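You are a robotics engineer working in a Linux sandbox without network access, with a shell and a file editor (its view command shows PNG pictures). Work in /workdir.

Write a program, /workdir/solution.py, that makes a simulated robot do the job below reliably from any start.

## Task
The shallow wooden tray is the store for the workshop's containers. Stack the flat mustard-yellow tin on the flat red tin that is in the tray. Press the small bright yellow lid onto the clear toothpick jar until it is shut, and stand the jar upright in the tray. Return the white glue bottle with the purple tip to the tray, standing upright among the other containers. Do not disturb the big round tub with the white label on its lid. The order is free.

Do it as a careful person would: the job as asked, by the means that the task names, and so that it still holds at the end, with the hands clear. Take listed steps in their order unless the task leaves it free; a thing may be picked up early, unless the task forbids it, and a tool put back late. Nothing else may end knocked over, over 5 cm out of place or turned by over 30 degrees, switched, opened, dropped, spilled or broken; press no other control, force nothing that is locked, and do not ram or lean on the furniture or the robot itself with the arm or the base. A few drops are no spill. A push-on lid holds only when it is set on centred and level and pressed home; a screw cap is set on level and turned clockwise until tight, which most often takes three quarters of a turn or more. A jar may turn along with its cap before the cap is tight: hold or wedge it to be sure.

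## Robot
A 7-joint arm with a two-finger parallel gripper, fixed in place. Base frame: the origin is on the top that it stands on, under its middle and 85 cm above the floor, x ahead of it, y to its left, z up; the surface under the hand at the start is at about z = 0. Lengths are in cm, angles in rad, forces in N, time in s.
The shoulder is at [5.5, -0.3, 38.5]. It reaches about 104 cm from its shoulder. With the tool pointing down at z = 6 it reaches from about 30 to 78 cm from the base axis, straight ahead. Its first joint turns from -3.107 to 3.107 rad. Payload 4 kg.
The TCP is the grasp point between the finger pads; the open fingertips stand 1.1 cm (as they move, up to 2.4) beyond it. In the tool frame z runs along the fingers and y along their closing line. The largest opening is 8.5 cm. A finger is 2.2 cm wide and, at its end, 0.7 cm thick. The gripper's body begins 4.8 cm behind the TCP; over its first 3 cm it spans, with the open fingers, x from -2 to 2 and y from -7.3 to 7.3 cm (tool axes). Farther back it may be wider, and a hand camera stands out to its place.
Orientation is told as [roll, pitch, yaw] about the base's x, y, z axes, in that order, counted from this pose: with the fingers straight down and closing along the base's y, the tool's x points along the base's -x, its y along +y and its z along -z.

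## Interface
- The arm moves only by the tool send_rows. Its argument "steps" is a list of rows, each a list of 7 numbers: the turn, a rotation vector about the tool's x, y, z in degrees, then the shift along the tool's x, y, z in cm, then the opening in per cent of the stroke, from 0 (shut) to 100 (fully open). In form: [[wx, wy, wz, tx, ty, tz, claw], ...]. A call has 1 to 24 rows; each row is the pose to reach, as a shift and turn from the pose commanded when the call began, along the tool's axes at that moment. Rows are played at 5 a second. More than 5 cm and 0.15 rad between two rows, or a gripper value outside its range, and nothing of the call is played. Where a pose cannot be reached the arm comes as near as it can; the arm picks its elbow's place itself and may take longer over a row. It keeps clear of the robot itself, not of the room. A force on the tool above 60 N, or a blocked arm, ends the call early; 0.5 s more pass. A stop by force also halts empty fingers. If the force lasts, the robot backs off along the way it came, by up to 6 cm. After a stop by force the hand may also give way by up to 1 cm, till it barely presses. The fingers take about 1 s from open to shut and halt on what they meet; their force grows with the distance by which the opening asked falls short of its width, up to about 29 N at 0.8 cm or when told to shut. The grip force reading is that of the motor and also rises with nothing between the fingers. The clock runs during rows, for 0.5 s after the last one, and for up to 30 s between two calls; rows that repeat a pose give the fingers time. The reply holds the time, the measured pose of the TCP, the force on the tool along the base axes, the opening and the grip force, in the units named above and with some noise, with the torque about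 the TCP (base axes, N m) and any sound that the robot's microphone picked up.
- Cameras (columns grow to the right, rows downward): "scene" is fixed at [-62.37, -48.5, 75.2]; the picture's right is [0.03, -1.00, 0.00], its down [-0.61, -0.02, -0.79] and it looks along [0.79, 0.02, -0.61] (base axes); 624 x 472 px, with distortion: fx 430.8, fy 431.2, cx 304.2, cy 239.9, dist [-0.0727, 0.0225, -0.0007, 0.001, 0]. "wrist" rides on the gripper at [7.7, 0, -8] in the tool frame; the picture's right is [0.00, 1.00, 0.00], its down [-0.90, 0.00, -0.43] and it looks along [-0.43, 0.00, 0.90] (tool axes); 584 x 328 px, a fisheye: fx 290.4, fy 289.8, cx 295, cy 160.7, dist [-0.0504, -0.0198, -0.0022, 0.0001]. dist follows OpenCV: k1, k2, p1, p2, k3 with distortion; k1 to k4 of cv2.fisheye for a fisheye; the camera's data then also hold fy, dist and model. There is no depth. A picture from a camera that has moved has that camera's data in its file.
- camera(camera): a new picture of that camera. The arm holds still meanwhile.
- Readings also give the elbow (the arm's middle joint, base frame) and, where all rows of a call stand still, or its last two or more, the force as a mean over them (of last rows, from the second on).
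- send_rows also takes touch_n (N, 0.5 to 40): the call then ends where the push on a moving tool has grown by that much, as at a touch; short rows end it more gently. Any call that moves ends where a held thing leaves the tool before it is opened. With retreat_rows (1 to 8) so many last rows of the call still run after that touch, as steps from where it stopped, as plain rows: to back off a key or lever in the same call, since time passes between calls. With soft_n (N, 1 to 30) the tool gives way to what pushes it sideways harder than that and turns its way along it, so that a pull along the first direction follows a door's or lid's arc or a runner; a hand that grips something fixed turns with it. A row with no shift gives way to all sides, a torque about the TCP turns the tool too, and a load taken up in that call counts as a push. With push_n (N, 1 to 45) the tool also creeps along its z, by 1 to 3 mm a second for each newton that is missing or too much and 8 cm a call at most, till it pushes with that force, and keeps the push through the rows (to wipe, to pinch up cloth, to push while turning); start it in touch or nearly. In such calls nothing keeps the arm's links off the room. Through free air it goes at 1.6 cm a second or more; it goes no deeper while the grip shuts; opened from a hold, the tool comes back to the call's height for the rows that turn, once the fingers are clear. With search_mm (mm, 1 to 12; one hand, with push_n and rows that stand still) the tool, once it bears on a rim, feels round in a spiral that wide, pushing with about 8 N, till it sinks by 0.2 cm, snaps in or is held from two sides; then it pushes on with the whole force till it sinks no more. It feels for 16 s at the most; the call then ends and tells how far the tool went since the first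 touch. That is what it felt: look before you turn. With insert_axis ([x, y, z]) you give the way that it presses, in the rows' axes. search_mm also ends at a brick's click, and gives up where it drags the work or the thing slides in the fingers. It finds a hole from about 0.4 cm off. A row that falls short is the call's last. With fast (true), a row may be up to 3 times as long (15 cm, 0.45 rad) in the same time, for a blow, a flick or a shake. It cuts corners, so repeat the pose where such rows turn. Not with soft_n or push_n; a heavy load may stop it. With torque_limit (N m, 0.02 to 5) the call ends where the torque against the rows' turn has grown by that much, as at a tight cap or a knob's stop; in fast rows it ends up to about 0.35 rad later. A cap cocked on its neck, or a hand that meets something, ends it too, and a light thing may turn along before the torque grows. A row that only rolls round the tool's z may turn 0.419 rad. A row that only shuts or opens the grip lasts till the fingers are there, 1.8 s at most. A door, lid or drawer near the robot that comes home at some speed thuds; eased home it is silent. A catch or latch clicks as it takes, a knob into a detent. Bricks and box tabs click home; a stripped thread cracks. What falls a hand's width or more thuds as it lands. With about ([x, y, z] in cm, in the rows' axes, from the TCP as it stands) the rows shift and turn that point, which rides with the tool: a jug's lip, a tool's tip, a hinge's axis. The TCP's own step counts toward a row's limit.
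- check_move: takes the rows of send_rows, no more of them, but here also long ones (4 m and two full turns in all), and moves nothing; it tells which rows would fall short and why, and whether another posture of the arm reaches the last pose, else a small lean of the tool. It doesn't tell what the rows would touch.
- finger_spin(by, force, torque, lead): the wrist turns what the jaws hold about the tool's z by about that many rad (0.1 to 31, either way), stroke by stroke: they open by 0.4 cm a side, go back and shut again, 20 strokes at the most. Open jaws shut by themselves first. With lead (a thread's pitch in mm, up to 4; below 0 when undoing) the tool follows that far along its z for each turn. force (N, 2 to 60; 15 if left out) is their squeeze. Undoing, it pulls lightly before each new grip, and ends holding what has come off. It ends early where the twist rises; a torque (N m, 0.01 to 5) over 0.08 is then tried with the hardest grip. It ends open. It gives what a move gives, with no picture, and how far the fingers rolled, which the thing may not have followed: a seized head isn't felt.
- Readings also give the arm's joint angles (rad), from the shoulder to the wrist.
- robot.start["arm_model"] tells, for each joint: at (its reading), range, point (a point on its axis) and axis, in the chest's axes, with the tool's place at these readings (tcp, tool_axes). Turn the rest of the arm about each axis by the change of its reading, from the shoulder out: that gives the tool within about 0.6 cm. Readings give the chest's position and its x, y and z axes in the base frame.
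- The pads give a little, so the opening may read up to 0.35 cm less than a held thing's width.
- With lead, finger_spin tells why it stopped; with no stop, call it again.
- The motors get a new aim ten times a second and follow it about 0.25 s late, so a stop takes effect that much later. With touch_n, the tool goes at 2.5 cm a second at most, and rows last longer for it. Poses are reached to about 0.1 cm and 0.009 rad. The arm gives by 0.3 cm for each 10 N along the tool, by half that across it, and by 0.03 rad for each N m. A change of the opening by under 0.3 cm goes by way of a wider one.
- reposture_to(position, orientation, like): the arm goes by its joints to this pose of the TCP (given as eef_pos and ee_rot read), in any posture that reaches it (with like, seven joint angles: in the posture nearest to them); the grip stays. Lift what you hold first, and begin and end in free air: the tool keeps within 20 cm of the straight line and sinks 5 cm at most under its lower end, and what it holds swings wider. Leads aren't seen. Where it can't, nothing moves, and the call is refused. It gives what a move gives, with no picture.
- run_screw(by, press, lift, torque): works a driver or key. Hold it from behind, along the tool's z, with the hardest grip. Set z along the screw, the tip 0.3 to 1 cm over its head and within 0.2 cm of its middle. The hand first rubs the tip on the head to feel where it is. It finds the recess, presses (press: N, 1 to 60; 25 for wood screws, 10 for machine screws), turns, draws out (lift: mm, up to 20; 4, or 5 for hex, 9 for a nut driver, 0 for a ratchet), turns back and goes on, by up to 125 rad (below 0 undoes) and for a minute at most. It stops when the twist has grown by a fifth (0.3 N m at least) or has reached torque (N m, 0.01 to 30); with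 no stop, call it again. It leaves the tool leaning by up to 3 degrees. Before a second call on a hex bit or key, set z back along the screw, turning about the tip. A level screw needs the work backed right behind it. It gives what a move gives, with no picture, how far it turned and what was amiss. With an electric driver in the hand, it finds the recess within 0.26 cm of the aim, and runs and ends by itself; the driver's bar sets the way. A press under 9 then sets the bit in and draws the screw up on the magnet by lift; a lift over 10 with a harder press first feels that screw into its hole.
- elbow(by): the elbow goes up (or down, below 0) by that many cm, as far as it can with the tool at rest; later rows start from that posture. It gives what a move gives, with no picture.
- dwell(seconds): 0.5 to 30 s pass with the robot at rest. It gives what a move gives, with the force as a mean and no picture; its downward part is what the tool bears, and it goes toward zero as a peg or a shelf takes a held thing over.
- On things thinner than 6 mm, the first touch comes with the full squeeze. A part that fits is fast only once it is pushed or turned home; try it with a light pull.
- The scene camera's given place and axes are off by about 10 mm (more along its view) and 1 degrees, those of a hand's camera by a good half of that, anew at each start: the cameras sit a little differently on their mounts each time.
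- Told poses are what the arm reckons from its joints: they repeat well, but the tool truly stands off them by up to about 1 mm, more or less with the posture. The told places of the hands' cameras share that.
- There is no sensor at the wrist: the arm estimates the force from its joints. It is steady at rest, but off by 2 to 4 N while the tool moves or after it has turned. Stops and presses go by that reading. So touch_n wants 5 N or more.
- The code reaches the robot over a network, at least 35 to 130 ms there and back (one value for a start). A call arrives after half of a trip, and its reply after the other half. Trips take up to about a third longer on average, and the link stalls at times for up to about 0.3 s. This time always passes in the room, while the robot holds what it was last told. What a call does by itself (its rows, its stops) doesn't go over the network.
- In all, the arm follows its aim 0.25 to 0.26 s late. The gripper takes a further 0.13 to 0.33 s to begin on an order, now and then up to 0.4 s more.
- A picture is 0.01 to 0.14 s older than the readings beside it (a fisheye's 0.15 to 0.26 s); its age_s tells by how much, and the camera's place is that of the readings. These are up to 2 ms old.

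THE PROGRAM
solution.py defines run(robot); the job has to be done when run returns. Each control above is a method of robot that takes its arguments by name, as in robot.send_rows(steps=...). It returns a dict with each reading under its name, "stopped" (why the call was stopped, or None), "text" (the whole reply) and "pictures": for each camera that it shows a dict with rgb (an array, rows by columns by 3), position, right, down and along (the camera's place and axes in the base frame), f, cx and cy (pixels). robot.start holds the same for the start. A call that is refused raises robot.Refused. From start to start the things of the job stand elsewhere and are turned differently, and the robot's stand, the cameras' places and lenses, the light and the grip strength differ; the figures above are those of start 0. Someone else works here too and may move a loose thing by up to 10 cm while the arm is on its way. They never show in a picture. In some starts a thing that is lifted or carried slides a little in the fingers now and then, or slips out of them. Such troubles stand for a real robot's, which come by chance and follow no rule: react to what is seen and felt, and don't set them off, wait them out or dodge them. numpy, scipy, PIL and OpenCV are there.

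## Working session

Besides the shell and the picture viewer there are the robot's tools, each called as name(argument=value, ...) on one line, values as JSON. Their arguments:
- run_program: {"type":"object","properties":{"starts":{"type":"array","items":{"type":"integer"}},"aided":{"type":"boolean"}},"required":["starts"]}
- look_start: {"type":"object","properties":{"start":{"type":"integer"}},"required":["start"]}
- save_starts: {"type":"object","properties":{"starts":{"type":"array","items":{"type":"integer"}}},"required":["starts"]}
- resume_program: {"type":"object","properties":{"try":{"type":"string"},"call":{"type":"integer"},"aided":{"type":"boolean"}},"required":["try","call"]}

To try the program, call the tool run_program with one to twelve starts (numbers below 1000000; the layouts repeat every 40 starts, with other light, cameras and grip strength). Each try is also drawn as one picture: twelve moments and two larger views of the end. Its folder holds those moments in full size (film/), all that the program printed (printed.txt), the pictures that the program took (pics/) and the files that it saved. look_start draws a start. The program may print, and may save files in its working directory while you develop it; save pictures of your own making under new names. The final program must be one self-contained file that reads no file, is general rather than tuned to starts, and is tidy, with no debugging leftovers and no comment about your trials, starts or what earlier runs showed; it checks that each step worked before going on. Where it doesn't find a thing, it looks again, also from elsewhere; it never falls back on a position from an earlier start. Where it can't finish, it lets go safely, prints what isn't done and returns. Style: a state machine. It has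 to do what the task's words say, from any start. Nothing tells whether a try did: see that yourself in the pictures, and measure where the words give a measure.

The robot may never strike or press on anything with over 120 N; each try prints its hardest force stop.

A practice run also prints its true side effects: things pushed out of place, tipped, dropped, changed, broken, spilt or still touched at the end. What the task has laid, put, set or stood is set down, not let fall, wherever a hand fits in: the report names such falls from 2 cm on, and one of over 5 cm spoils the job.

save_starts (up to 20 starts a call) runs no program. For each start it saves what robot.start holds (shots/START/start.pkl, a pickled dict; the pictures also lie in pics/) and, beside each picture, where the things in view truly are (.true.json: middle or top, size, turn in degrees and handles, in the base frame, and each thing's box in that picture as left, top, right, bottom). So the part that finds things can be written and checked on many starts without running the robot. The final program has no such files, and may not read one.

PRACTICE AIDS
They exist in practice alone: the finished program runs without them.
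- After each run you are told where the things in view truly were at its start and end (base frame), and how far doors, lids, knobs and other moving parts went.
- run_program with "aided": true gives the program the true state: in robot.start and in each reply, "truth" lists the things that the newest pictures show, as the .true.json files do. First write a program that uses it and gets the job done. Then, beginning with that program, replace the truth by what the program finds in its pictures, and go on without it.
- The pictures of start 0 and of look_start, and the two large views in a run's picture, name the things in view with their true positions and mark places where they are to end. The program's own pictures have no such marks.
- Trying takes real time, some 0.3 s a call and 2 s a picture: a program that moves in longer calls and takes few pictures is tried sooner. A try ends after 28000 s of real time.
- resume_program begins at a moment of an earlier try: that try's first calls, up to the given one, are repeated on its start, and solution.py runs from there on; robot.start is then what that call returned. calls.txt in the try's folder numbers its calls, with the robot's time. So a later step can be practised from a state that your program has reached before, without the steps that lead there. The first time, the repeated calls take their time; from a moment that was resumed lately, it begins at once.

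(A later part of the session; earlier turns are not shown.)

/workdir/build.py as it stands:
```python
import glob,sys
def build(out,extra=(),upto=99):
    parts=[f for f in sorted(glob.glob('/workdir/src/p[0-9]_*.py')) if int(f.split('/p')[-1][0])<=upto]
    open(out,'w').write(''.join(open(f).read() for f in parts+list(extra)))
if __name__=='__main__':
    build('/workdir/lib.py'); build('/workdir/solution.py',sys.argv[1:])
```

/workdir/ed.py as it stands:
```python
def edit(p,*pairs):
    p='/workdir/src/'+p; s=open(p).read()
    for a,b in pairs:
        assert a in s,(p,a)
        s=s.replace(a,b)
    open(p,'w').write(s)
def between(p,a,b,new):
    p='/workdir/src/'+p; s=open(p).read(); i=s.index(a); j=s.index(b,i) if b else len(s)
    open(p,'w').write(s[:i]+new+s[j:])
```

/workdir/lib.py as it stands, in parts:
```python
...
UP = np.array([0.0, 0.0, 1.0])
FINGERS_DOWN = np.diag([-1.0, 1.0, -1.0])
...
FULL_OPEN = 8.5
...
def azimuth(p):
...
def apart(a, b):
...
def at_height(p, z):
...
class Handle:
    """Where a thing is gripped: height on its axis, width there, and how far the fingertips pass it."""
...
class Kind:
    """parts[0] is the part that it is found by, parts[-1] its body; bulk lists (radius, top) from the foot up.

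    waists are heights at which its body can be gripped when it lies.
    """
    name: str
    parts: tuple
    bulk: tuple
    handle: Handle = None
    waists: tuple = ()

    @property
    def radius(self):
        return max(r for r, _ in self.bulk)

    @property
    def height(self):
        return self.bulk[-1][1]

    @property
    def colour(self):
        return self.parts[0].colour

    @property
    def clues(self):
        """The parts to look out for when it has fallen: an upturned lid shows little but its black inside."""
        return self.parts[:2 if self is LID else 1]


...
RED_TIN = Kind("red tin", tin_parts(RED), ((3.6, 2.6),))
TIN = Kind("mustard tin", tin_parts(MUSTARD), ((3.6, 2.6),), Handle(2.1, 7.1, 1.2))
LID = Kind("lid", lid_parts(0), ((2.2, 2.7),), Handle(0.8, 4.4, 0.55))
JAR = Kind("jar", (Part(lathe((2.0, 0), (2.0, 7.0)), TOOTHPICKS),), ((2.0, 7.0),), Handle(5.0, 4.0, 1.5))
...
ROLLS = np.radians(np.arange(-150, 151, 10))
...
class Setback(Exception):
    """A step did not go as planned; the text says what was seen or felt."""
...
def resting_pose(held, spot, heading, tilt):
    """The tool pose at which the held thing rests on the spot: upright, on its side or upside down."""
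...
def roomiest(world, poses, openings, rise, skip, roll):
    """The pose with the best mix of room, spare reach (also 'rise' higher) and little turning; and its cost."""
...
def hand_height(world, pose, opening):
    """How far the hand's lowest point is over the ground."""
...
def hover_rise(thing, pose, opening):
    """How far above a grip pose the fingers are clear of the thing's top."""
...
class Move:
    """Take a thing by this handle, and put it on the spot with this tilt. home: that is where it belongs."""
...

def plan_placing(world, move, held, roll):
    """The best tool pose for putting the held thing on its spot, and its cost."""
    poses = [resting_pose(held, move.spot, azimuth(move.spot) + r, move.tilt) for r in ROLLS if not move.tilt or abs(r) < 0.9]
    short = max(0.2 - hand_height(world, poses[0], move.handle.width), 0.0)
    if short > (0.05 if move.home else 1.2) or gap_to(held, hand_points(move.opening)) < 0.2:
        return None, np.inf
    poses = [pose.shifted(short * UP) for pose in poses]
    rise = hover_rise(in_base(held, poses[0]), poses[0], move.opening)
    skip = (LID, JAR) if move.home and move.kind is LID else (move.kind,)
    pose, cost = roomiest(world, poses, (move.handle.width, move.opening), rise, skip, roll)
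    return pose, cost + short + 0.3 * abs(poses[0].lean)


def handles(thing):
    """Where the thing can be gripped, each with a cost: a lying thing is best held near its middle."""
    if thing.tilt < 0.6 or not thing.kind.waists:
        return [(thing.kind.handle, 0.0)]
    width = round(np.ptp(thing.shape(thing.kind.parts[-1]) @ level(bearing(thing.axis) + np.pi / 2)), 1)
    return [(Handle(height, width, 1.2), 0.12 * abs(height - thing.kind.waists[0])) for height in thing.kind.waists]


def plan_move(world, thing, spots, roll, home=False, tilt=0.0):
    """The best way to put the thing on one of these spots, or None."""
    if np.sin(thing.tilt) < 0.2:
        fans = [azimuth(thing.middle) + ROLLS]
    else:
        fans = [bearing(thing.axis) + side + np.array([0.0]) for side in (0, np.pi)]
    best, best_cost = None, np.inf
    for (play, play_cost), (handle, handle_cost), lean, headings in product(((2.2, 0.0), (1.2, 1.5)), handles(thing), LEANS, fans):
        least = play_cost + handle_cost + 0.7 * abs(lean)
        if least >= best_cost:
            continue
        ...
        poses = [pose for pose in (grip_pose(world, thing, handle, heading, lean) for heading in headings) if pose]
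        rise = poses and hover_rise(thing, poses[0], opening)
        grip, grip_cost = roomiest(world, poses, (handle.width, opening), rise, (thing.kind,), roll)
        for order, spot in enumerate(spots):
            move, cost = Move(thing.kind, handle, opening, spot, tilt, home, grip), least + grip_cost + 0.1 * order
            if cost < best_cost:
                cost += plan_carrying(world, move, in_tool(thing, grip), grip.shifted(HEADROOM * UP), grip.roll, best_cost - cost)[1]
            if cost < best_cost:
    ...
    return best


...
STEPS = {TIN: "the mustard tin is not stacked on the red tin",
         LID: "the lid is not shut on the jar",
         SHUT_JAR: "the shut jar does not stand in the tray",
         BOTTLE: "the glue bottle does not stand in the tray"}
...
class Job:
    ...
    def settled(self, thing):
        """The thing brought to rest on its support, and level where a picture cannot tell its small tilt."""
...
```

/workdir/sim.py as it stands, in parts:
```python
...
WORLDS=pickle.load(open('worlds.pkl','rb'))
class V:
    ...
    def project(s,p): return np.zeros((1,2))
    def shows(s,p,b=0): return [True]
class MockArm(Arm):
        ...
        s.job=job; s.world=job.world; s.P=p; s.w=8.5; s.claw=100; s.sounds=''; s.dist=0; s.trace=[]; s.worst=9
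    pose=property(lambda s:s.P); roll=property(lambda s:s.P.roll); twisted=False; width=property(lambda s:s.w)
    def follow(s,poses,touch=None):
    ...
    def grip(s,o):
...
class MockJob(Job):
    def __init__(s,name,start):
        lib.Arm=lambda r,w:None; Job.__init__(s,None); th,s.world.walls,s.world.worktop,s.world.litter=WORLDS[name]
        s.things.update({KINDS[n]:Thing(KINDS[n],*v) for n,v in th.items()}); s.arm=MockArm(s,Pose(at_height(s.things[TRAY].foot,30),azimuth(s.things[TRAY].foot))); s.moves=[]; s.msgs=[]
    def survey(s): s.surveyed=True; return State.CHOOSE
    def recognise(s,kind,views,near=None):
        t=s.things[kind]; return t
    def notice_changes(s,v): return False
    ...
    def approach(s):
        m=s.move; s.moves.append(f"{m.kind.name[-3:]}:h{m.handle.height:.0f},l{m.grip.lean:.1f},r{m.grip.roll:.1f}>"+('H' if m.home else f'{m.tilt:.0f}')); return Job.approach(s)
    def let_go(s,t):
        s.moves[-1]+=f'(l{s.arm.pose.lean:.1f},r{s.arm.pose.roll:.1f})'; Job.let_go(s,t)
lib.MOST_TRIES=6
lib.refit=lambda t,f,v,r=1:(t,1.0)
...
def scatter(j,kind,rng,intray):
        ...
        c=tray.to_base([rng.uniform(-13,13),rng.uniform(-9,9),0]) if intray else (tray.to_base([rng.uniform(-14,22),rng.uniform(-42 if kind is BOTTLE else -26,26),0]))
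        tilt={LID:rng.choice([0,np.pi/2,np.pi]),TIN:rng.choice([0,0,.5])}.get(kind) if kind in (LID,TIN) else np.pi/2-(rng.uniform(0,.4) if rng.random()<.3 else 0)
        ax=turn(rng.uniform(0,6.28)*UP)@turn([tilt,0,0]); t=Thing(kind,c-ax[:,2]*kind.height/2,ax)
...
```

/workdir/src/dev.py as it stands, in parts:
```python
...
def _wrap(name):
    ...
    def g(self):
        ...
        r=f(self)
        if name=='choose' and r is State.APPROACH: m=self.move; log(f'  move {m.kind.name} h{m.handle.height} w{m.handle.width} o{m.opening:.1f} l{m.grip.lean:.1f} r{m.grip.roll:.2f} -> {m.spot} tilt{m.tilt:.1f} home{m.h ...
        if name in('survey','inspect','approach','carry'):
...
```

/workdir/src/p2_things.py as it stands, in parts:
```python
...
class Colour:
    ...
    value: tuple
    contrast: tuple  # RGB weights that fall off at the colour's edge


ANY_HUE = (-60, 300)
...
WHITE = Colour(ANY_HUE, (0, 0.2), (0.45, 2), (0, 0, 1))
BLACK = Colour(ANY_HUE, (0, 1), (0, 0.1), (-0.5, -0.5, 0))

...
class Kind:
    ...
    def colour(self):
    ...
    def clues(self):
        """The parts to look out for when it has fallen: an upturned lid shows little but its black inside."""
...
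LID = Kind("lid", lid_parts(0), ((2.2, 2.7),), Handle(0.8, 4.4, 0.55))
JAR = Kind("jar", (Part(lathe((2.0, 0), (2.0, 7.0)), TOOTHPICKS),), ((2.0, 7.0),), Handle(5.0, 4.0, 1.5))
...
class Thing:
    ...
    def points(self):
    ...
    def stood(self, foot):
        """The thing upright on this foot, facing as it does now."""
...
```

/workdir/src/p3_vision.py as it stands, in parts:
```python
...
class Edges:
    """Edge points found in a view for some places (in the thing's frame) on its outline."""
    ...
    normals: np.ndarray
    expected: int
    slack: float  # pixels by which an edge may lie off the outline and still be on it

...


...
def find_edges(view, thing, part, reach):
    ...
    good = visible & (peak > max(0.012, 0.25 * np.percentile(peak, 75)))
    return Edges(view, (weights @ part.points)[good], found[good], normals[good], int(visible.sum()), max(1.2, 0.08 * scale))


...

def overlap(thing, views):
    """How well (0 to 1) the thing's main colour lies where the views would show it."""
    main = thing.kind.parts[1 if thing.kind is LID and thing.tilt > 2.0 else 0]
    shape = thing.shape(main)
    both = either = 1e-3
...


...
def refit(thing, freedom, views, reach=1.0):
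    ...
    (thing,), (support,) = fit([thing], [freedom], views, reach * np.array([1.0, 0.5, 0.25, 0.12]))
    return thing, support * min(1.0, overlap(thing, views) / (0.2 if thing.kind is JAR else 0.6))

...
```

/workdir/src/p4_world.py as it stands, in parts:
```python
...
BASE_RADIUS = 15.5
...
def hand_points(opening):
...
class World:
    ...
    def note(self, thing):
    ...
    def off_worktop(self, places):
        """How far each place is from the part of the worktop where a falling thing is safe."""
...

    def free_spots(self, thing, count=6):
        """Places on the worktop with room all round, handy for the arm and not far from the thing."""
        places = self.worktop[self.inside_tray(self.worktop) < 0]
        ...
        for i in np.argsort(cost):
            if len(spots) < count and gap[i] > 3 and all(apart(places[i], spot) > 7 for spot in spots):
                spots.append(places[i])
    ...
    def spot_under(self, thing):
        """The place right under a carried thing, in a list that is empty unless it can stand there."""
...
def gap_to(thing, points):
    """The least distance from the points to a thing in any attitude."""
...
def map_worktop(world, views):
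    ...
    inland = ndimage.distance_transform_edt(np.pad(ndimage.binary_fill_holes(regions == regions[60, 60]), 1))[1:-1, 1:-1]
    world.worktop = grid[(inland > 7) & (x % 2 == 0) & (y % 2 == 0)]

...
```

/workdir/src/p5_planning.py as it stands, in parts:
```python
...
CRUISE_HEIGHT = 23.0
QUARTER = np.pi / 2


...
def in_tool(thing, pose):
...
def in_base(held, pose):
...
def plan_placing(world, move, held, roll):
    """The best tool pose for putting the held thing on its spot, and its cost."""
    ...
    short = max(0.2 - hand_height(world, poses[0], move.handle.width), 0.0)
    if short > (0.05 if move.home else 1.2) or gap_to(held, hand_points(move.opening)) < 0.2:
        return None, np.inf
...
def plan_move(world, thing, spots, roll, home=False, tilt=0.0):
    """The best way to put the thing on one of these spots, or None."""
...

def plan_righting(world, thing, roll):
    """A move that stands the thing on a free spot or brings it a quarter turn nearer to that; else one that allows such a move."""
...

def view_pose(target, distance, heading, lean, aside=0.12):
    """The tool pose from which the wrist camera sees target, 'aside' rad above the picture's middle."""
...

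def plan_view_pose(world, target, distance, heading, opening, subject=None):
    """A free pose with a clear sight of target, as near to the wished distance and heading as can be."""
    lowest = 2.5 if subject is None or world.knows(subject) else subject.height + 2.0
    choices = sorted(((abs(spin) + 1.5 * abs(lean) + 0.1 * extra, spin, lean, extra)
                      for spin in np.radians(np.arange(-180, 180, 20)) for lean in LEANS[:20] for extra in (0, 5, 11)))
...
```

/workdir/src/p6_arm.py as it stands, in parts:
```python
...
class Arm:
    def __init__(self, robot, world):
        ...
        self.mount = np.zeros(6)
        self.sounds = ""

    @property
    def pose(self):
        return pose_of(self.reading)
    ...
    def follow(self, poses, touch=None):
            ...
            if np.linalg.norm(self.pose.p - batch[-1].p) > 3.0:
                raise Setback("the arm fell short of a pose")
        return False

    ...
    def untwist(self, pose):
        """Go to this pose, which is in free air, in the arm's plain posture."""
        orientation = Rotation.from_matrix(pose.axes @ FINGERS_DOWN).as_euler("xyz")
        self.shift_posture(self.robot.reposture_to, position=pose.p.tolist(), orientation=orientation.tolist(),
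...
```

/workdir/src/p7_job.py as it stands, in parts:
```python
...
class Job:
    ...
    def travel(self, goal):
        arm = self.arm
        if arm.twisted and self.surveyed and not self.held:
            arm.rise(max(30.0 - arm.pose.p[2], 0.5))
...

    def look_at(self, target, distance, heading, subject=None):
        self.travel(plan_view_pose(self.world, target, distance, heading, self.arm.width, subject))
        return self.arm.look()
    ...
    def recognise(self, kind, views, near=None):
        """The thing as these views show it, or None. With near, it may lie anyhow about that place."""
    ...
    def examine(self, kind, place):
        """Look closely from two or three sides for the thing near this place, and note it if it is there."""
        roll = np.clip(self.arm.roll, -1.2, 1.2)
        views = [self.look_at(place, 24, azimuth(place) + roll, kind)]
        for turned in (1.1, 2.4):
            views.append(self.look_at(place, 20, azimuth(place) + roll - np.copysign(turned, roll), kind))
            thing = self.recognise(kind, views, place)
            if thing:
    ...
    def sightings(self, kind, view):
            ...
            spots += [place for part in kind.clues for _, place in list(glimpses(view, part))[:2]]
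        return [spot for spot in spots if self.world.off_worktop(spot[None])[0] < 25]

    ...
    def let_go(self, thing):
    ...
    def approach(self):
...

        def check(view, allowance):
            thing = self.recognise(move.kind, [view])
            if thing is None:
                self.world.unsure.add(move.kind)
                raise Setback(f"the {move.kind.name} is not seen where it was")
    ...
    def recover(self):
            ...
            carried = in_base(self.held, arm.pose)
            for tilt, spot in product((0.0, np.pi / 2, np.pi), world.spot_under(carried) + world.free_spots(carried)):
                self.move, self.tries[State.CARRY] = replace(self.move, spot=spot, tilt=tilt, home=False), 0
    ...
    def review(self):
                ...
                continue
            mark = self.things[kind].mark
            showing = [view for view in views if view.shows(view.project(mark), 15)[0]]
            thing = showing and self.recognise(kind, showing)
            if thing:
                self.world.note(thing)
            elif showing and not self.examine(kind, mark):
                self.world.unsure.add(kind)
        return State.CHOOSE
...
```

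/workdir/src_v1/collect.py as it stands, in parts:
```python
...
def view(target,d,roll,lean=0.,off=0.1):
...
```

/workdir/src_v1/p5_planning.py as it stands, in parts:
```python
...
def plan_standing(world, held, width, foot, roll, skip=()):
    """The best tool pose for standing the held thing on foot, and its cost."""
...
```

```bash
cd /workdir && cp -r src src_v2 && cat > e2.py <<'E'
from ed import *
edit('p2_things.py',
('''    contrast: tuple  # RGB weights that fall off at the colour's edge
''','''    contrast: tuple       # RGB weights that fall off at the colour's edge
    clarity: float = 1.0  # share of that edge that stands out from the worktop
'''),
("(0, 0.1), (-0.5, -0.5, 0))","(0, 0.1), (-0.5, -0.5, 0), clarity=0.7)"))
edit('p3_vision.py',
("    expected: int\n","    expected: float\n"),
("    return Edges(view, (weights @ part.points)[good], found[good], normals[good], int(visible.sum()), max(1.2, 0.08 * scale))",
 "    return Edges(view, (weights @ part.points)[good], found[good], normals[good],\n                 expected=visible.sum() * part.colour.clarity, slack=max(1.2, 0.08 * scale))"),
('''def overlap(thing, views):
    """How well (0 to 1) the thing's main colour lies where the views would show it."""
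    main = thing.kind.parts[1 if thing.kind is LID and thing.tilt > 2.0 else 0]
''','''def overlap(thing, main, views):
    """How well (0 to 1) the colour of this main part lies where the views would show it."""
'''),
("    return thing, support * min(1.0, overlap(thing, views) / (0.2 if thing.kind is JAR else 0.6))",
 "    colour = max(overlap(thing, part, views) for part in thing.kind.clues[:2 if thing.tilt > 2.0 else 1])\n"
 "    return thing, min(1.0, support) * min(1.0, colour / (0.2 if thing.kind is JAR else 0.6))"))
edit('p4_world.py',
("    world.worktop = grid[(inland > 7) & (x % 2 == 0) & (y % 2 == 0)]",
 "    off_base = np.linalg.norm(grid, axis=-1) > BASE_RADIUS + 9\n    world.worktop = grid[(inland > 7) & off_base & (x % 2 == 0) & (y % 2 == 0)]"),
("def free_spots(self, thing, count=6):","def free_spots(self, thing):"),
("if len(spots) < count and gap[i] > 3 and","if gap[i] > 3 and"),
('"""Places on the worktop with room all round, handy for the arm and not far from the thing."""',
 '"""Places on the worktop with room all round; first those that are handy for the arm and near the thing."""'))
edit('p5_planning.py',
("    if short > (0.05 if move.home else 1.2) or gap_to(held, hand_points(move.opening)) < 0.2:",
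 "    most_short = 0.05 if move.home else 3.2 if move.tilt in ROCKING_TILTS else 1.2\n    if short > most_short or gap_to(held, hand_points(FULL_OPEN)) < 0.2:"),
("QUARTER = np.pi / 2\n","ROCKING_TILTS = (0.6, 0.8)  # let go at such a tilt, a flat thing rocks onto its foot\n"),
('''def plan_view_pose(world, target, distance, heading, opening, subject=None):
    """A free pose with a clear sight of target, as near to the wished distance and heading as can be."""''',
'''def plan_view_pose(world, target, distance, heading, opening, subject=None, slant=0.0):
    """A free pose with a clear sight of target, as near to the wished distance, heading and least slant as can be."""'''),
("    choices = sorted(((abs(spin) + 1.5 * abs(lean) + 0.1 * extra, spin, lean, extra)",
 "    choices = sorted(((abs(spin) + 1.5 * abs(lean) + 8 * max(slant - abs(lean - 0.3), 0) + 0.1 * extra, spin, lean, extra)"))
between('p5_planning.py','def plan_righting','def view_pose','''def plan_standing(world, thing, spots, roll):
    """A move after which the thing stands upright on one of the spots, or None."""
    tilts = (0.0, *ROCKING_TILTS) if thing.tilt > 1.0 and thing.kind.height < 2 * thing.kind.radius else (0.0,)
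    return next(filter(None, (plan_move(world, thing, spots, roll, tilt=tilt) for tilt in tilts)), None)


def plan_righting(world, thing, roll):
    """A move that stands the thing on a free spot; else one that lays it where such a move is possible."""
    spots = [spot for spot in world.free_spots(thing) if not thing.upright or apart(spot, thing.foot) > 4]
    move = plan_standing(world, thing, spots, roll)
    lying = round(thing.tilt / (np.pi / 2)) * np.pi / 2
    for spot in spots[:8]:
        first = lying and not move and plan_move(world, thing, [spot], roll, tilt=lying)
        if first:
            held = in_tool(thing, first.grip)
            laid = in_base(held, plan_placing(world, first, held, first.grip.roll)[0])
            move = plan_standing(world, laid, spots, 0.0) and first
    return move


''')
edit('p7_job.py',
('''    def look_at(self, target, distance, heading, subject=None):
        self.travel(plan_view_pose(self.world, target, distance, heading, self.arm.width, subject))''',
'''    def look_at(self, target, distance, heading, subject=None, slant=0.0):
        self.travel(plan_view_pose(self.world, target, distance, heading, self.arm.width, subject, slant))'''),
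('''        """Look closely from two or three sides for the thing near this place, and note it if it is there."""''',
 '''        """Look closely from two sides or more for the thing near this place, and note it if it is there."""'''),
('''        for turned in (1.1, 2.4):
            views.append(self.look_at(place, 20, azimuth(place) + roll - np.copysign(turned, roll), kind))
            thing = self.recognise(kind, views, place)''',
'''        for turned, slant in ((1.1, 0.0), (2.4, 0.7), (0.4, 0.7)):
            views.append(self.look_at(place, 20, azimuth(place) + roll - np.copysign(turned, roll), kind, slant))
            thing = self.recognise(kind, views[-3:], place)'''),
("if self.world.off_worktop(spot[None])[0] < 25]","if self.world.off_worktop(spot[None])[0] < 18 and apart(spot, UP) > BASE_RADIUS + 3]"),
('''        def check(view, allowance):
            thing =''','''        def check(view, allowance):
            if not believed.upright:
                return move.grip
            thing ='''),
('''            mark = self.things[kind].mark
            showing = [view for view in views if view.shows(view.project(mark), 15)[0]]
            thing = showing and self.recognise(kind, showing)
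            if thing:
                self.world.note(thing)
            elif showing and not self.examine(kind, mark):
''','''            mark = self.things[kind].mark
            showing = [view for view in views if view.shows(view.project(mark), 15)[0]]
            thing = showing and self.recognise(kind, showing)
            if showing and not (thing and np.linalg.norm(thing.mark - mark) < 0.6) and not self.examine(kind, mark):
'''),
("for tilt, spot in product((0.0, np.pi / 2, np.pi), world.spot_under(carried) + world.free_spots(carried)):",
 "for tilt, spot in product((0.0, np.pi / 2, np.pi), world.spot_under(carried) + world.free_spots(carried)[:8]):"))
E
python e2.py && python build.py && python - <<'E'
import re
s=open('/workdir/sim.py').read()
s=s.replace("s.world.litter=WORLDS[name]\n","s.world.litter=WORLDS[name]; w=s.world.worktop; s.world.worktop=w[np.linalg.norm(w,axis=1)>24.5]\n")
s=s.replace("Job.let_go(s,t)","Job.let_go(s,t)\n        if s.move.tilt in ROCKING_TILTS: s.moves[-1]+=f'fall{t.points[:,2].min():.1f}'; s.world.note(t.stood(at_height(t.middle,0)))")
s=s.replace("rng.choice([0,np.pi/2,np.pi])","np.pi").replace("{m.tilt:.0f}","{m.tilt:.1f}")
open('/workdir/sim.py','w').write(s)
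E
(timeout 500 python -u sim.py lid out 26 $(seq 0 12) > o1.txt 2>&1 &) ; timeout 500 python -u sim.py lid out 26 $(seq 13 25) > o2.txt 2>&1; sleep 5; cat o1.txt o2.txt | cut -c1-230
```

```text
0 13 FAIL [  9. -12.] tilt3.1 az-46 lid:h1,l0.0,r-0.2>3.1(l0.0,r-0.2) lid:h1,l0.0,r0.0>3.1(l0.0,r0.0) lid:h1,l0.0,r-1.0>3.1(l0.0,r-0.9) lid:h1,l0.0,r0.0>3.1(l0.0,r0.0) {}
1 2 OK [ -4. -23.] tilt3.1 az-16 lid:h1,l-0.9,r-1.9>0.8(l1.4,r0.9)fall2.8 lid:h1,l0.2,r0.0>H(l0.2,r0.9) {}
2 5 FAIL [ 8. 12.] tilt3.1 az6 lid:h1,l0.0,r-0.3>3.1(l0.0,r-0.5) lid:h1,l0.0,r-0.5>3.1(l0.0,r-0.5) lid:h1,l0.0,r-0.5>3.1(l0.0,r-0.5) lid:h1,l0.0,r-0.5>3.1(l0.0,r-0.5) {}
3 40 FAIL [11. 14.] tilt3.1 az-175 lid:h1,l0.0,r-0.3>3.1(l0.0,r-0.5) lid:h1,l0.0,r-0.5>3.1(l0.0,r-0.5) lid:h1,l0.0,r-0.5>3.1(l0.0,r-0.5) lid:h1,l0.0,r-0.5>3.1(l0.0,r-0.5) {}
4 41 FAIL [20.  1.] tilt3.1 az4 lid:h1,l0.0,r-1.9>3.1(l0.0,r-0.5) lid:h1,l0.0,r-0.3>3.1(l0.0,r-0.3) lid:h1,l0.0,r-0.3>3.1(l0.0,r-0.3) lid:h1,l0.0,r-0.3>3.1(l0.0,r-0.3) {}
5 43 OK [15. 16.] tilt3.1 az74 lid:h1,l-0.9,r-0.3>0.8(l1.4,r0.5)fall2.8 lid:h1,l0.0,r-0.5>H(l0.0,r-0.3) {}
6 44 OK [22.  7.] tilt3.1 az166 lid:h1,l-0.9,r-0.5>0.8(l1.4,r0.5)fall2.9 lid:h1,l0.0,r-0.5>H(l0.0,r-0.3) {}
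7 47 OK [-3. 19.] tilt3.1 az-42 lid:h1,l-0.9,r-2.0>0.8(l1.4,r0.9)fall2.9 lid:h1,l0.1,r0.0>H(l0.1,r-1.4) {}
8 48 OK [-2. 25.] tilt3.1 az-85 lid:h1,l-0.9,r-1.2>0.8(l1.4,r0.9)fall2.9 lid:h1,l0.0,r-0.2>H(l0.0,r-0.2) {}
13 54 OK [17. 18.] tilt3.1 az13 lid:h1,l-0.9,r-0.3>0.8(l1.4,r0.9)fall2.9 lid:h1,l0.1,r0.0>H(l0.1,r1.6) {}
14 55 FAIL [16. -7.] tilt3.1 az-71 lid:h1,l0.0,r1.2>3.1(l0.0,r-0.3) lid:h1,l0.0,r-0.3>3.1(l0.0,r-0.3) lid:h1,l0.0,r-0.3>3.1(l0.0,r-0.3) lid:h1,l0.0,r-0.3>3.1(l0.0,r-0.3) {}
15 56 FAIL [11. 16.] tilt3.1 az-7 lid:h1,l0.0,r-0.2>3.1(l0.0,r-0.5) lid:h1,l0.0,r-0.5>3.1(l0.0,r-0.5) lid:h1,l0.0,r-0.5>3.1(l0.0,r-0.5) lid:h1,l0.0,r-0.5>3.1(l0.0,r-0.5) {}
16 57 OK [-8. 25.] tilt3.1 az-29 lid:h1,l-0.9,r-0.5>0.8(l1.4,r0.9)fall2.9 lid:h1,l0.0,r0.3>H(l0.0,r0.0) {}
17 58 OK [ 16. -18.] tilt3.1 az114 lid:h1,l-0.9,r-1.9>0.8(l1.4,r0.9)fall2.9 lid:h1,l0.2,r0.0>H(l0.2,r0.0) {}
18 59 OK [-13. -21.] tilt3.1 az-35 lid:h1,l-0.9,r-2.6>0.8(l1.4,r0.9)fall2.8 lid:h1,l0.2,r0.0>H(l0.2,r0.0) {}
19 60 OK [ 1. 22.] tilt3.1 az-33 lid:h1,l-0.9,r-1.5>0.8(l1.4,r0.9)fall2.9 lid:h1,l0.1,r0.0>H(l0.1,r-1.4) {}
20 67 OK [  1. -22.] tilt3.1 az-12 lid:h1,l-0.9,r-1.7>0.8(l1.4,r0.9)fall2.8 lid:h1,l0.1,r0.0>H(l0.1,r-1.4) {}
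21 68 OK [-10.  24.] tilt3.1 az44 lid:h1,l-0.9,r-0.3>0.8(l1.4,r0.9)fall2.8 lid:h1,l0.1,r0.0>H(l0.1,r1.4) {}
22 73 OK [ -1. -16.] tilt3.1 az-172 lid:h1,l-0.9,r-1.4>0.8(l1.4,r0.9)fall2.9 lid:h1,l0.1,r0.0>H(l0.1,r1.4) {}
23 78 OK [ -1. -23.] tilt3.1 az164 lid:h1,l-0.9,r-1.9>0.8(l1.4,r0.9)fall2.9 lid:h1,l0.2,r0.0>H(l0.2,r0.9) {}
24 80 FAIL [-11.  13.] tilt3.1 az-97 lid:h1,l0.1,r0.0>3.1(l0.1,r-0.4) lid:h1,l0.0,r-0.7>3.1(l0.0,r-0.7) lid:h1,l0.0,r-0.7>3.1(l0.0,r-0.7) lid:h1,l0.0,r-0.7>3.1(l0.0,r-0.7) {}
25 86 FAIL [14. 16.] tilt3.1 az-34 lid:h1,l0.0,r-0.2>3.1(l0.0,r-0.5) lid:h1,l0.0,r-0.5>3.1(l0.0,r-0.7) lid:h1,l0.0,r-0.7>3.1(l0.0,r-0.7) lid:h1,l0.0,r-0.7>3.1(l0.0,r-0.7) {}
['lid', 'out'] 9 / 13 cpu [28.6 80.2] moves 3.2
```

```bash
cd /workdir && pkill -f sim.py; cat > e2.py <<'E'
from ed import *
edit('p2_things.py',
('''    waists are heights at which its body can be gripped when it lies.
''','''    waists are heights at which its body can be gripped when it lies.
    rocking is a tilt from which a flat thing, let go, rocks back onto its foot.
'''),
("    waists: tuple = ()\n","    waists: tuple = ()\n    rocking: float = 0.0\n"),
("Handle(2.1, 7.1, 1.2))","Handle(2.1, 7.1, 1.2), waists=(0.8,), rocking=1.0)"),
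("Handle(0.8, 4.4, 0.55))","Handle(0.8, 4.4, 0.55), rocking=0.77)"))
edit('p5_planning.py',
("ROCKING_TILTS = (0.6, 0.8)  # let go at such a tilt, a flat thing rocks onto its foot\n",""),
('''    tilts = (0.0, *ROCKING_TILTS) if thing.tilt > 1.0 and thing.kind.height < 2 * thing.kind.radius else (0.0,)
    return next(filter(None, (plan_move(world, thing, spots, roll, tilt=tilt) for tilt in tilts)), None)
''','''    move = plan_move(world, thing, spots, roll) if thing.tilt < 2.5 else None
    if not move and 0 < thing.kind.rocking < thing.tilt:
        move = plan_move(world, thing, spots, roll, tilt=thing.kind.rocking)
    return move
'''))
between('p5_planning.py','def plan_placing','def handles','''def shortfall(world, move, held):
    """How far the hand keeps the thing from reaching its spot; infinite where that is too far to let go."""
    short = max(0.2 - hand_height(world, resting_pose(held, move.spot, 0.0, move.tilt), move.handle.width), 0.0)
    most = 0.05 if move.home else 3.2 if 0 < move.tilt <= move.kind.rocking else 1.2
    return short if short <= most and gap_to(held, hand_points(FULL_OPEN)) > 0.2 else np.inf


def plan_placing(world, move, held, roll):
    """The best tool pose for putting the held thing on its spot, and its cost."""
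    short = shortfall(world, move, held)
    if np.isinf(short):
        return None, np.inf
    poses = [resting_pose(held, move.spot + short * UP, azimuth(move.spot) + r, move.tilt)
             for r in ROLLS if not move.tilt or abs(r) < 0.9]
    rise = hover_rise(in_base(held, poses[0]), poses[0], move.opening)
    skip = (LID, JAR) if move.home and move.kind is LID else (move.kind,)
    pose, cost = roomiest(world, poses, (move.handle.width, move.opening), rise, skip, roll)
    return pose, cost + short + 0.3 * abs(poses[0].lean)


''')
edit('p5_planning.py',
('''        rise = poses and hover_rise(thing, poses[0], opening)
        grip, grip_cost = roomiest(world, poses, (handle.width, opening), rise, (thing.kind,), roll)
        for order, spot in enumerate(spots):
            move, cost = Move(thing.kind, handle, opening, spot, tilt, home, grip), least + grip_cost + 0.1 * order
''','''        moves = [Move(thing.kind, handle, opening, spot, tilt, home) for spot in spots]
        short = shortfall(world, moves[0], in_tool(thing, poses[0])) if poses and moves else np.inf
        if least + short >= best_cost:
            continue
        grip, grip_cost = roomiest(world, poses, (handle.width, opening), hover_rise(thing, poses[0], opening), (thing.kind,), roll)
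        for order, move in enumerate(moves):
            move, cost = replace(move, grip=grip), least + grip_cost + 0.1 * order
'''),
("            if cost < best_cost:\n                cost += plan_carrying","            if cost + short < best_cost:\n                cost += plan_carrying"),
('''            if cost < best_cost:
                best, best_cost = move, cost''','''                if cost < best_cost:
                    best, best_cost = move, cost'''))
E
python e2.py && python build.py && python - <<'E'
s=open('/workdir/sim.py').read()
s=s.replace("if s.move.tilt in ROCKING_TILTS:","if 0<s.move.tilt<=t.kind.rocking:")
s=s.replace("t=s.things[kind]; return t","t=s.things[kind]; return s.settled(t) if kind in STEPS and not t.upright else t")
s=s.replace("TIN:rng.choice([0,0,.5])","TIN:rng.choice([0,np.pi,.5])")
open('/workdir/sim.py','w').write(s)
E
sed -n '/^def plan_move/,/^def plan_standing/p' lib.py
(timeout 550 python -u sim.py lid out 26 $(seq 0 12) > o1.txt 2>&1 &) ; timeout 550 python -u sim.py lid out 26 $(seq 13 25) > o2.txt 2>&1; sleep 15; cat o1.txt o2.txt | cut -c1-200
```

```text
def plan_move(world, thing, spots, roll, home=False, tilt=0.0):
    """The best way to put the thing on one of these spots, or None."""
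    if np.sin(thing.tilt) < 0.2:
        fans = [azimuth(thing.middle) + ROLLS]
    else:
        fans = [bearing(thing.axis) + side + np.array([0.0]) for side in (0, np.pi)]
    best, best_cost = None, np.inf
    for (play, play_cost), (handle, handle_cost), lean, headings in product(((2.2, 0.0), (1.2, 1.5)), handles(thing), LEANS, fans):
        least = play_cost + handle_cost + 0.7 * abs(lean)
        if least >= best_cost:
            continue
        opening = jaw_opening(handle.width, play)
        poses = [pose for pose in (grip_pose(world, thing, handle, heading, lean) for heading in headings) if pose]
        moves = [Move(thing.kind, handle, opening, spot, tilt, home) for spot in spots]
        short = shortfall(world, moves[0], in_tool(thing, poses[0])) if poses and moves else np.inf
        if least + short >= best_cost:
            continue
        grip, grip_cost = roomiest(world, poses, (handle.width, opening), hover_rise(thing, poses[0], opening), (thing.kind,), roll)
        for order, move in enumerate(moves):
            move, cost = replace(move, grip=grip), least + grip_cost + 0.1 * order
            if cost + short < best_cost:
                cost += plan_carrying(world, move, in_tool(thing, grip), grip.shifted(HEADROOM * UP), grip.roll, best_cost - cost)[1]
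                if cost < best_cost:
                    best, best_cost = move, cost
    return best


def plan_standing(world, thing, spots, roll):
0 13 OK [  9. -12.] tilt3.1 az-46 lid:h1,l0.0,r-0.2>3.1(l0.0,r-0.2) lid:h1,l-0.9,r-1.7>0.8(l1.5,r0.0)fall3.2 lid:h1,l0.5,r0.0>H(l0.5,r2.6) {}
1 2 OK [ -4. -23.] tilt3.1 az-16 lid:h1,l-0.9,r-1.9>0.8(l1.5,r0.9)fall3.2 lid:h1,l0.2,r0.0>H(l0.2,r0.9) {}
2 5 OK [ 8. 12.] tilt3.1 az6 lid:h1,l0.0,r-0.3>3.1(l0.0,r-0.5) lid:h1,l-0.9,r-0.5>0.8(l1.5,r0.9)fall3.2 lid:h1,l0.0,r-0.3>H(l0.0,r-0.3) {}
3 40 OK [11. 14.] tilt3.1 az-175 lid:h1,l0.0,r-0.3>3.1(l0.0,r-0.5) lid:h1,l-0.9,r-0.7>0.8(l1.5,r0.9)fall3.2 lid:h1,l0.0,r-0.3>H(l0.0,r-0.3) {}
4 41 OK [20.  1.] tilt3.1 az4 lid:h1,l0.0,r-1.9>3.1(l0.0,r-0.5) lid:h1,l-0.9,r-0.9>0.8(l1.5,r0.7)fall3.2 lid:h1,l0.2,r0.0>H(l0.2,r-2.6) {}
5 43 OK [15. 16.] tilt3.1 az74 lid:h1,l-0.9,r-0.3>0.8(l1.5,r0.5)fall3.2 lid:h1,l0.0,r-0.5>H(l0.0,r-0.3) {}
6 44 OK [22.  7.] tilt3.1 az166 lid:h1,l-0.9,r-0.5>0.8(l1.5,r0.9)fall3.2 lid:h1,l0.0,r0.0>H(l0.0,r0.0) {}
7 47 OK [-3. 19.] tilt3.1 az-42 lid:h1,l-0.9,r-2.0>0.8(l1.5,r0.9)fall3.2 lid:h1,l0.1,r0.5>H(l0.1,r1.4) {}
8 48 OK [-2. 25.] tilt3.1 az-85 lid:h1,l-0.9,r-1.2>0.8(l1.5,r0.9)fall3.2 lid:h1,l0.0,r-0.2>H(l0.0,r-0.2) {}
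9 49 OK [ 17. -11.] tilt3.1 az-98 lid:h1,l0.0,r0.9>3.1(l0.0,r0.5) lid:h1,l-0.9,r-1.7>0.8(l1.5,r0.9)fall3.2 lid:h1,l0.0,r-0.2>H(l0.0,r-0.2) {}
13 54 OK [17. 18.] tilt3.1 az13 lid:h1,l-0.9,r-0.3>0.8(l1.5,r0.9)fall3.2 lid:h1,l0.0,r-0.2>H(l0.0,r-0.2) {}
14 55 OK [16. -7.] tilt3.1 az-71 lid:h1,l0.0,r1.2>3.1(l0.0,r-0.3) lid:h1,l-0.9,r-1.9>0.8(l1.5,r0.9)fall3.2 lid:h1,l0.0,r-0.3>H(l0.0,r-0.3) {}
15 56 OK [11. 16.] tilt3.1 az-7 lid:h1,l0.0,r-0.2>3.1(l0.0,r-0.5) lid:h1,l-0.9,r-0.5>0.8(l1.5,r0.9)fall3.2 lid:h1,l0.0,r-0.2>H(l0.0,r-0.2) {}
16 57 OK [-8. 25.] tilt3.1 az-29 lid:h1,l-0.9,r-0.5>0.8(l1.5,r0.9)fall3.2 lid:h1,l0.0,r0.3>H(l0.0,r0.0) {}
17 58 OK [ 16. -18.] tilt3.1 az114 lid:h1,l-0.9,r-1.9>0.8(l1.5,r0.9)fall3.2 lid:h1,l0.2,r0.4>H(l0.2,r0.5) {}
18 59 OK [-13. -21.] tilt3.1 az-35 lid:h1,l-0.9,r-2.6>0.8(l1.5,r0.9)fall3.2 lid:h1,l0.2,r0.0>H(l0.2,r0.0) {}
19 60 OK [ 1. 22.] tilt3.1 az-33 lid:h1,l-0.9,r-1.5>0.8(l1.5,r0.9)fall3.2 lid:h1,l0.1,r0.9>H(l0.1,r1.4) {}
20 67 OK [  1. -22.] tilt3.1 az-12 lid:h1,l-0.9,r-1.7>0.8(l1.5,r0.7)fall3.2 lid:h1,l0.1,r0.0>H(l0.1,r-1.4) {}
21 68 OK [-10.  24.] tilt3.1 az44 lid:h1,l-0.9,r-0.3>0.8(l1.5,r0.7)fall3.2 lid:h1,l0.1,r0.0>H(l0.1,r1.4) {}
22 73 OK [ -1. -16.] tilt3.1 az-172 lid:h1,l-0.9,r-1.4>0.8(l1.5,r0.9)fall3.2 lid:h1,l0.1,r0.0>H(l0.1,r1.4) {}
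23 78 OK [ -1. -23.] tilt3.1 az164 lid:h1,l-0.9,r-1.9>0.8(l1.5,r0.9)fall3.2 lid:h1,l0.2,r0.0>H(l0.2,r0.9) {}
24 80 OK [-11.  13.] tilt3.1 az-97 lid:h1,l0.1,r0.0>3.1(l0.1,r-0.4) lid:h1,l-0.9,r-0.7>0.8(l1.5,r0.9)fall3.2 lid:h1,l0.1,r0.0>H(l0.1,r0.0) {}
25 86 OK [14. 16.] tilt3.1 az-34 lid:h1,l0.0,r-0.2>3.1(l0.0,r-0.5) lid:h1,l-0.9,r-0.5>0.8(l1.5,r0.9)fall3.2 lid:h1,l0.0,r-0.3>H(l0.0,r-0.3) {}
['lid', 'out'] 13 / 13 cpu [2.8 5. ] moves 2.3
```

```bash
cd /workdir && tail -4 o1.txt | cut -c1-250; pgrep -af sim.py; sed -i 's/else 3.2 if 0 < move.tilt/else 3.8 if 0 < move.tilt/' src/p5_planning.py; python build.py
```

```text
8 48 OK [-2. 25.] tilt3.1 az-85 lid:h1,l-0.9,r-1.2>0.8(l1.5,r0.9)fall3.2 lid:h1,l0.0,r-0.2>H(l0.0,r-0.2) {}
9 49 OK [ 17. -11.] tilt3.1 az-98 lid:h1,l0.0,r0.9>3.1(l0.0,r0.5) lid:h1,l-0.9,r-1.7>0.8(l1.5,r0.9)fall3.2 lid:h1,l0.0,r-0.2>H(l0.0,r-0.2) {}
10 50 OK [  4. -19.] tilt3.1 az-117 lid:h1,l0.0,r0.5>3.1(l0.0,r0.0) lid:h1,l-0.9,r-2.6>0.8(l1.5,r0.5)fall3.2 lid:h1,l0.5,r0.0>H(l0.5,r2.6) {}
11 51 OK [-9. 22.] tilt3.1 az5 lid:h1,l-0.9,r-0.3>0.8(l1.5,r0.9)fall3.2 lid:h1,l0.1,r0.0>H(l0.1,r-1.9) {}
7124 timeout 550 python -u sim.py lid out 26 0 1 2 3 4 5 6 7 8 9 10 11 12
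```

```bash
cd /workdir && cat > e2.py <<'E'
from ed import *
edit('p6_arm.py',
('''        self.sounds = ""

''','''        self.sounds = ""
        self.stuck = False                              # it has fallen short of a pose in its present posture

'''),
('''> 3.0:
                raise Setback("the arm fell short of a pose")''','''> 3.0:
                self.stuck = True
                raise Setback("the arm fell short of a pose")'''),
('''        orientation = Rotation.from_matrix(pose.axes @ FINGERS_DOWN)''','''        self.stuck = False
        orientation = Rotation.from_matrix(pose.axes @ FINGERS_DOWN)'''))
edit('p7_job.py',("if arm.twisted and self.surveyed","if (arm.twisted or arm.stuck) and self.surveyed"))
E
python e2.py && sed -i 's/twisted=False;/twisted=stuck=False;/' sim.py && python build.py src/dev.py src/exp4.py && (timeout 900 python -u sim.py bottle out 26 > o1.txt 2>&1 &) ; echo
```

```text
(no output)
```

run_program(starts=[112,116,123,125], aided=true)

```text
start 112: the program ran to its end; ended at 431 s after 257 calls; force stops 0; side effects: none; picture: runs/022_start112/film.png
truly, at the start (base frame, cm): wax tin middle [19.8, -19.8, 1.2], turned -45.0 degrees; stain tin middle [42.1, -22.3, 1.6], turned -45.0 degrees; toothpick jar middle [31.1, -8.5, 3.5], turned -45.0 degrees; parts tray top [40.3, -30.4, 0.4], turned -45.0 degrees; glue bottle middle [56.0, -62.6, 8.8], turned -56.0 degrees; wood filler tub middle [34.0, -33.2, 4.8], turned -45.0 degrees; lid middle [34.0, -33.2, 9.2], turned -45.0 degrees; wax tin lid middle [19.8, -19.8, 2.2], turned -45.0 degrees; parts tray middle [40.3, -30.4, 2.0], turned -45.0 degrees
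truly, at the end (base frame, cm): wax tin middle [42.2, -22.3, 4.2], turned 20.0 degrees; stain tin middle [42.1, -22.3, 1.6], turned -45.0 degrees; toothpick jar middle [43.5, -34.3, 3.9], turned 33.0 degrees; parts tray top [40.3, -30.4, 0.4], turned -45.0 degrees; glue bottle middle [47.7, -28.5, 9.1], turned -56.0 degrees; wood filler tub middle [34.0, -33.2, 4.8], turned -45.0 degrees; toothpick jar lid middle [43.5, -34.3, 7.9], turned 38.0 degrees; lid middle [34.0, -33.2, 9.2], turned -45.0 degrees; wax tin lid middle [42.1, -22.3, 5.1], turned 20.0 degrees; stain tin lid middle [42.1, -22.3, 2.5], turned -45.0 degrees; parts tray middle [40.3, -30.4, 2.0], turned -45.0 degrees
truly, parts that move: left low cupboard door turns from 0 (shut) to 108 (open) degrees: 0 at the start, 0 to 0 on the way, 0 at the end
carry: left the tool
carry: left the tool

start 116: the program ran to its end; ended at 631 s after 386 calls; force stops 0; side effects: none; picture: runs/022_start116/film.png
truly, at the start (base frame, cm): wax tin middle [0.0, -28.0, 1.2], turned -90.0 degrees; stain tin middle [14.0, -45.5, 1.6], turned -90.0 degrees; toothpick jar middle [16.0, -28.0, 3.5], turned -90.0 degrees; parts tray top [7.0, -50.0, 0.4], turned -90.0 degrees; glue bottle middle [12.3, -80.4, 8.8], turned -159.0 degrees; wood filler tub middle [0.5, -47.5, 4.8], turned -90.0 degrees; lid middle [0.5, -47.5, 9.2], turned -90.0 degrees; stain tin lid middle [14.0, -45.5, 2.5], turned -90.0 degrees; parts tray middle [7.0, -50.0, 2.0], turned -90.0 degrees; wax tin lid middle [0.0, -28.0, 2.2], turned -90.0 degrees; toothpick jar lid middle [17.0, -73.0, 1.4], turned -90.0 degrees
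truly, at the end (base frame, cm): wax tin middle [13.9, -45.5, 4.2], turned 27.0 degrees; stain tin middle [14.0, -45.5, 1.6], turned -90.0 degrees; toothpick jar middle [6.4, -55.1, 3.9], turned -19.0 degrees; parts tray top [7.0, -50.0, 0.4], turned -90.0 degrees; glue bottle middle [13.6, -53.9, 9.1], turned 24.0 degrees; wood filler tub middle [0.5, -47.5, 4.8], turned -90.0 degrees; lid middle [0.5, -47.5, 9.2], turned -90.0 degrees; toothpick jar lid middle [6.4, -55.1, 7.9], turned 138.0 degrees; toothpick middle [6.2, -56.4, 3.9], turned -143.0 degrees; toothpick middle [6.8, -56.4, 3.9], turned -18.0 degrees; wax tin lid middle [13.9, -45.5, 5.1], turned 27.0 degrees; parts tray middle [7.0, -50.0, 2.0], turned -90.0 degrees; stain tin lid middle [14.0, -45.5, 2.5], turned -90.0 degrees
truly, parts that move: left low cupboard door turns from 0 (shut) to 108 (open) degrees: 0 at the start, 0 to 0 on the way, 0 at the end
carry: left the tool
carry: stopped in row 9: the held thing left the tool; the commanded pose is now the measured one
carry: left the tool
The lid has slid by 0.6 cm in the fingers.
carry: the lid needs a fresh grip
carry: left the tool
carry: stopped in row 10: the held thing left the tool; the commanded pose is now the measured one
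The bottle has slid by 0.2 cm in the fingers.

start 123: the program ran to its end; ended at 1343 s after 733 calls; force stops 0; side effects: none; picture: runs/022_start123/film.png
truly, at the start (base frame, cm): wax tin middle [0.0, -23.0, 1.2], turned -90.0 degrees; stain tin middle [14.0, -40.5, 1.6], turned -90.0 degrees; toothpick jar middle [16.0, -23.0, 3.5], turned -90.0 degrees; parts tray top [7.0, -45.0, 0.4], turned -90.0 degrees; glue bottle middle [11.2, -89.0, 8.8], turned -51.0 degrees; wood filler tub middle [0.5, -42.5, 4.8], turned -90.0 degrees; lid middle [0.5, -42.5, 9.2], turned -90.0 degrees; wax tin lid middle [0.0, -23.0, 2.2], turned -90.0 degrees; parts tray middle [7.0, -45.0, 2.0], turned -90.0 degrees; stain tin lid middle [14.0, -40.5, 2.5], turned -90.0 degrees
truly, at the end (base frame, cm): wax tin middle [13.9, -40.5, 4.2], turned 179.0 degrees; stain tin middle [14.0, -40.5, 1.6], turned -90.0 degrees; toothpick jar middle [16.0, -23.0, 3.5], turned -90.0 degrees; glue bottle middle [8.7, -48.7, 9.1], turned -29.0 degrees; wood filler tub middle [0.5, -42.5, 4.8], turned -90.0 degrees; toothpick jar lid middle [-7.3, -78.3, 1.4], turned 43.0 degrees; lid middle [0.5, -42.5, 9.2], turned -90.0 degrees; parts tray middle [7.0, -45.0, 2.0], turned -90.0 degrees
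truly, parts that move: right low cupboard door turns from 0 (shut) to 108 (open) degrees: 0 at the start, 0 to 0 on the way, 0 at the end
carry: left the tool
The mustard tin has slid by 0.4 cm in the fingers.
carry: left the tool
The lid has slid by 1.8 cm in the fingers.
carry: no way is found to set the lid down
The lid has slid by 0.8 cm in the fingers.
The lid has slid by 1.3 cm in the fingers.
carry: no way is found to set the lid down
The lid has slid by 0.8 cm in the fingers.
The lid has slid by 0.9 cm in the fingers.
The lid has slid by 0.8 cm in the fingers.
The lid has slid by 0.6 cm in the fingers.
The lid has slid by 0.2 cm in the fingers.
The lid has slid by 1.0 cm in the fingers.
The lid has slid by 0.2 cm in the fingers.
carry: no way is found to set the lid down
The lid has slid by 0.9 cm in the fingers.
The lid has slid by 0.5 cm in the fingers.
carry: no way is found to set the lid down
The lid has slid by 0.3 cm in the fingers.
The lid has slid by 0.9 cm in the fingers.
The lid has slid by 0.5 cm in the fingers.
The lid has slid by 0.8 cm in the fingers.
The lid has slid by 0.7 cm in the fingers.
The lid has slid by 1.0 cm in the fingers.
carry: left the tool
Not done: the lid is not shut on the jar.
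Not done: the shut jar does not stand in the tray.

start 125: the program ran to its end; ended at 870 s after 498 calls; force stops 0; side effects: none; picture: runs/022_start125/film.png
truly, at the start (base frame, cm): wax tin middle [19.8, -19.8, 1.2], turned -45.0 degrees; stain tin middle [42.1, -22.3, 1.6], turned -45.0 degrees; toothpick jar middle [31.1, -8.5, 3.5], turned -45.0 degrees; glue bottle middle [39.5, -50.8, 8.8], turned 29.0 degrees; wood filler tub middle [34.0, -33.2, 4.8], turned -45.0 degrees; lid middle [34.0, -33.2, 9.2], turned -45.0 degrees; wax tin lid middle [19.8, -19.8, 2.2], turned -45.0 degrees; parts tray middle [40.3, -30.4, 2.0], turned -45.0 degrees; stain tin lid middle [42.1, -22.3, 2.5], turned -45.0 degrees
truly, at the end (base frame, cm): wax tin middle [42.2, -22.3, 4.2], turned 125.0 degrees; stain tin middle [42.1, -22.3, 1.6], turned -45.0 degrees; toothpick jar middle [31.0, -8.4, 3.5], turned -45.0 degrees; parts tray top [40.3, -30.4, 0.4], turned -45.0 degrees; glue bottle middle [47.6, -28.7, 9.1], turned 93.0 degrees; wood filler tub middle [34.0, -33.2, 4.8], turned -45.0 degrees; lid middle [34.0, -33.2, 9.2], turned -45.0 degrees; wax tin lid middle [42.2, -22.3, 5.1], turned 125.0 degrees; parts tray middle [40.3, -30.4, 2.0], turned -45.0 degrees; stain tin lid middle [42.1, -22.3, 2.5], turned -45.0 degrees
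truly, parts that move: left low cupboard door turns from 0 (shut) to 108 (open) degrees: 0 at the start, 0 to 0 on the way, 0 at the end; right low cupboard door turns from 0 (shut) to 108 (open) degrees: 0 at the start, 0 to 0 on the way, 0 at the end
carry: left the tool
carry: the red tin is not seen where it was
carry: left the tool
The lid has slid by 0.5 cm in the fingers.
The lid has slid by 0.7 cm in the fingers.
The lid has slid by 0.2 cm in the fingers.
set_down: the lid met something on the way down
set_down: the lid met something on the way down
set_down: the lid met something on the way down
carry: stopped in row 6: the held thing left the tool; the commanded pose is now the measured one
choose: no way is found to move the lid
carry: left the tool
The bottle has slid by 2.0 cm in the fingers.
carry: stopped in row 8: the held thing left the tool; the commanded pose is now the measured one
carry: stopped in row 10: the held thing left the tool; the commanded pose is now the measured one
choose: no way is found to move the lid
choose: no way is found to move the lid
Not done: the lid is not shut on the jar.
Not done: the shut jar does not stand in the tray.
```

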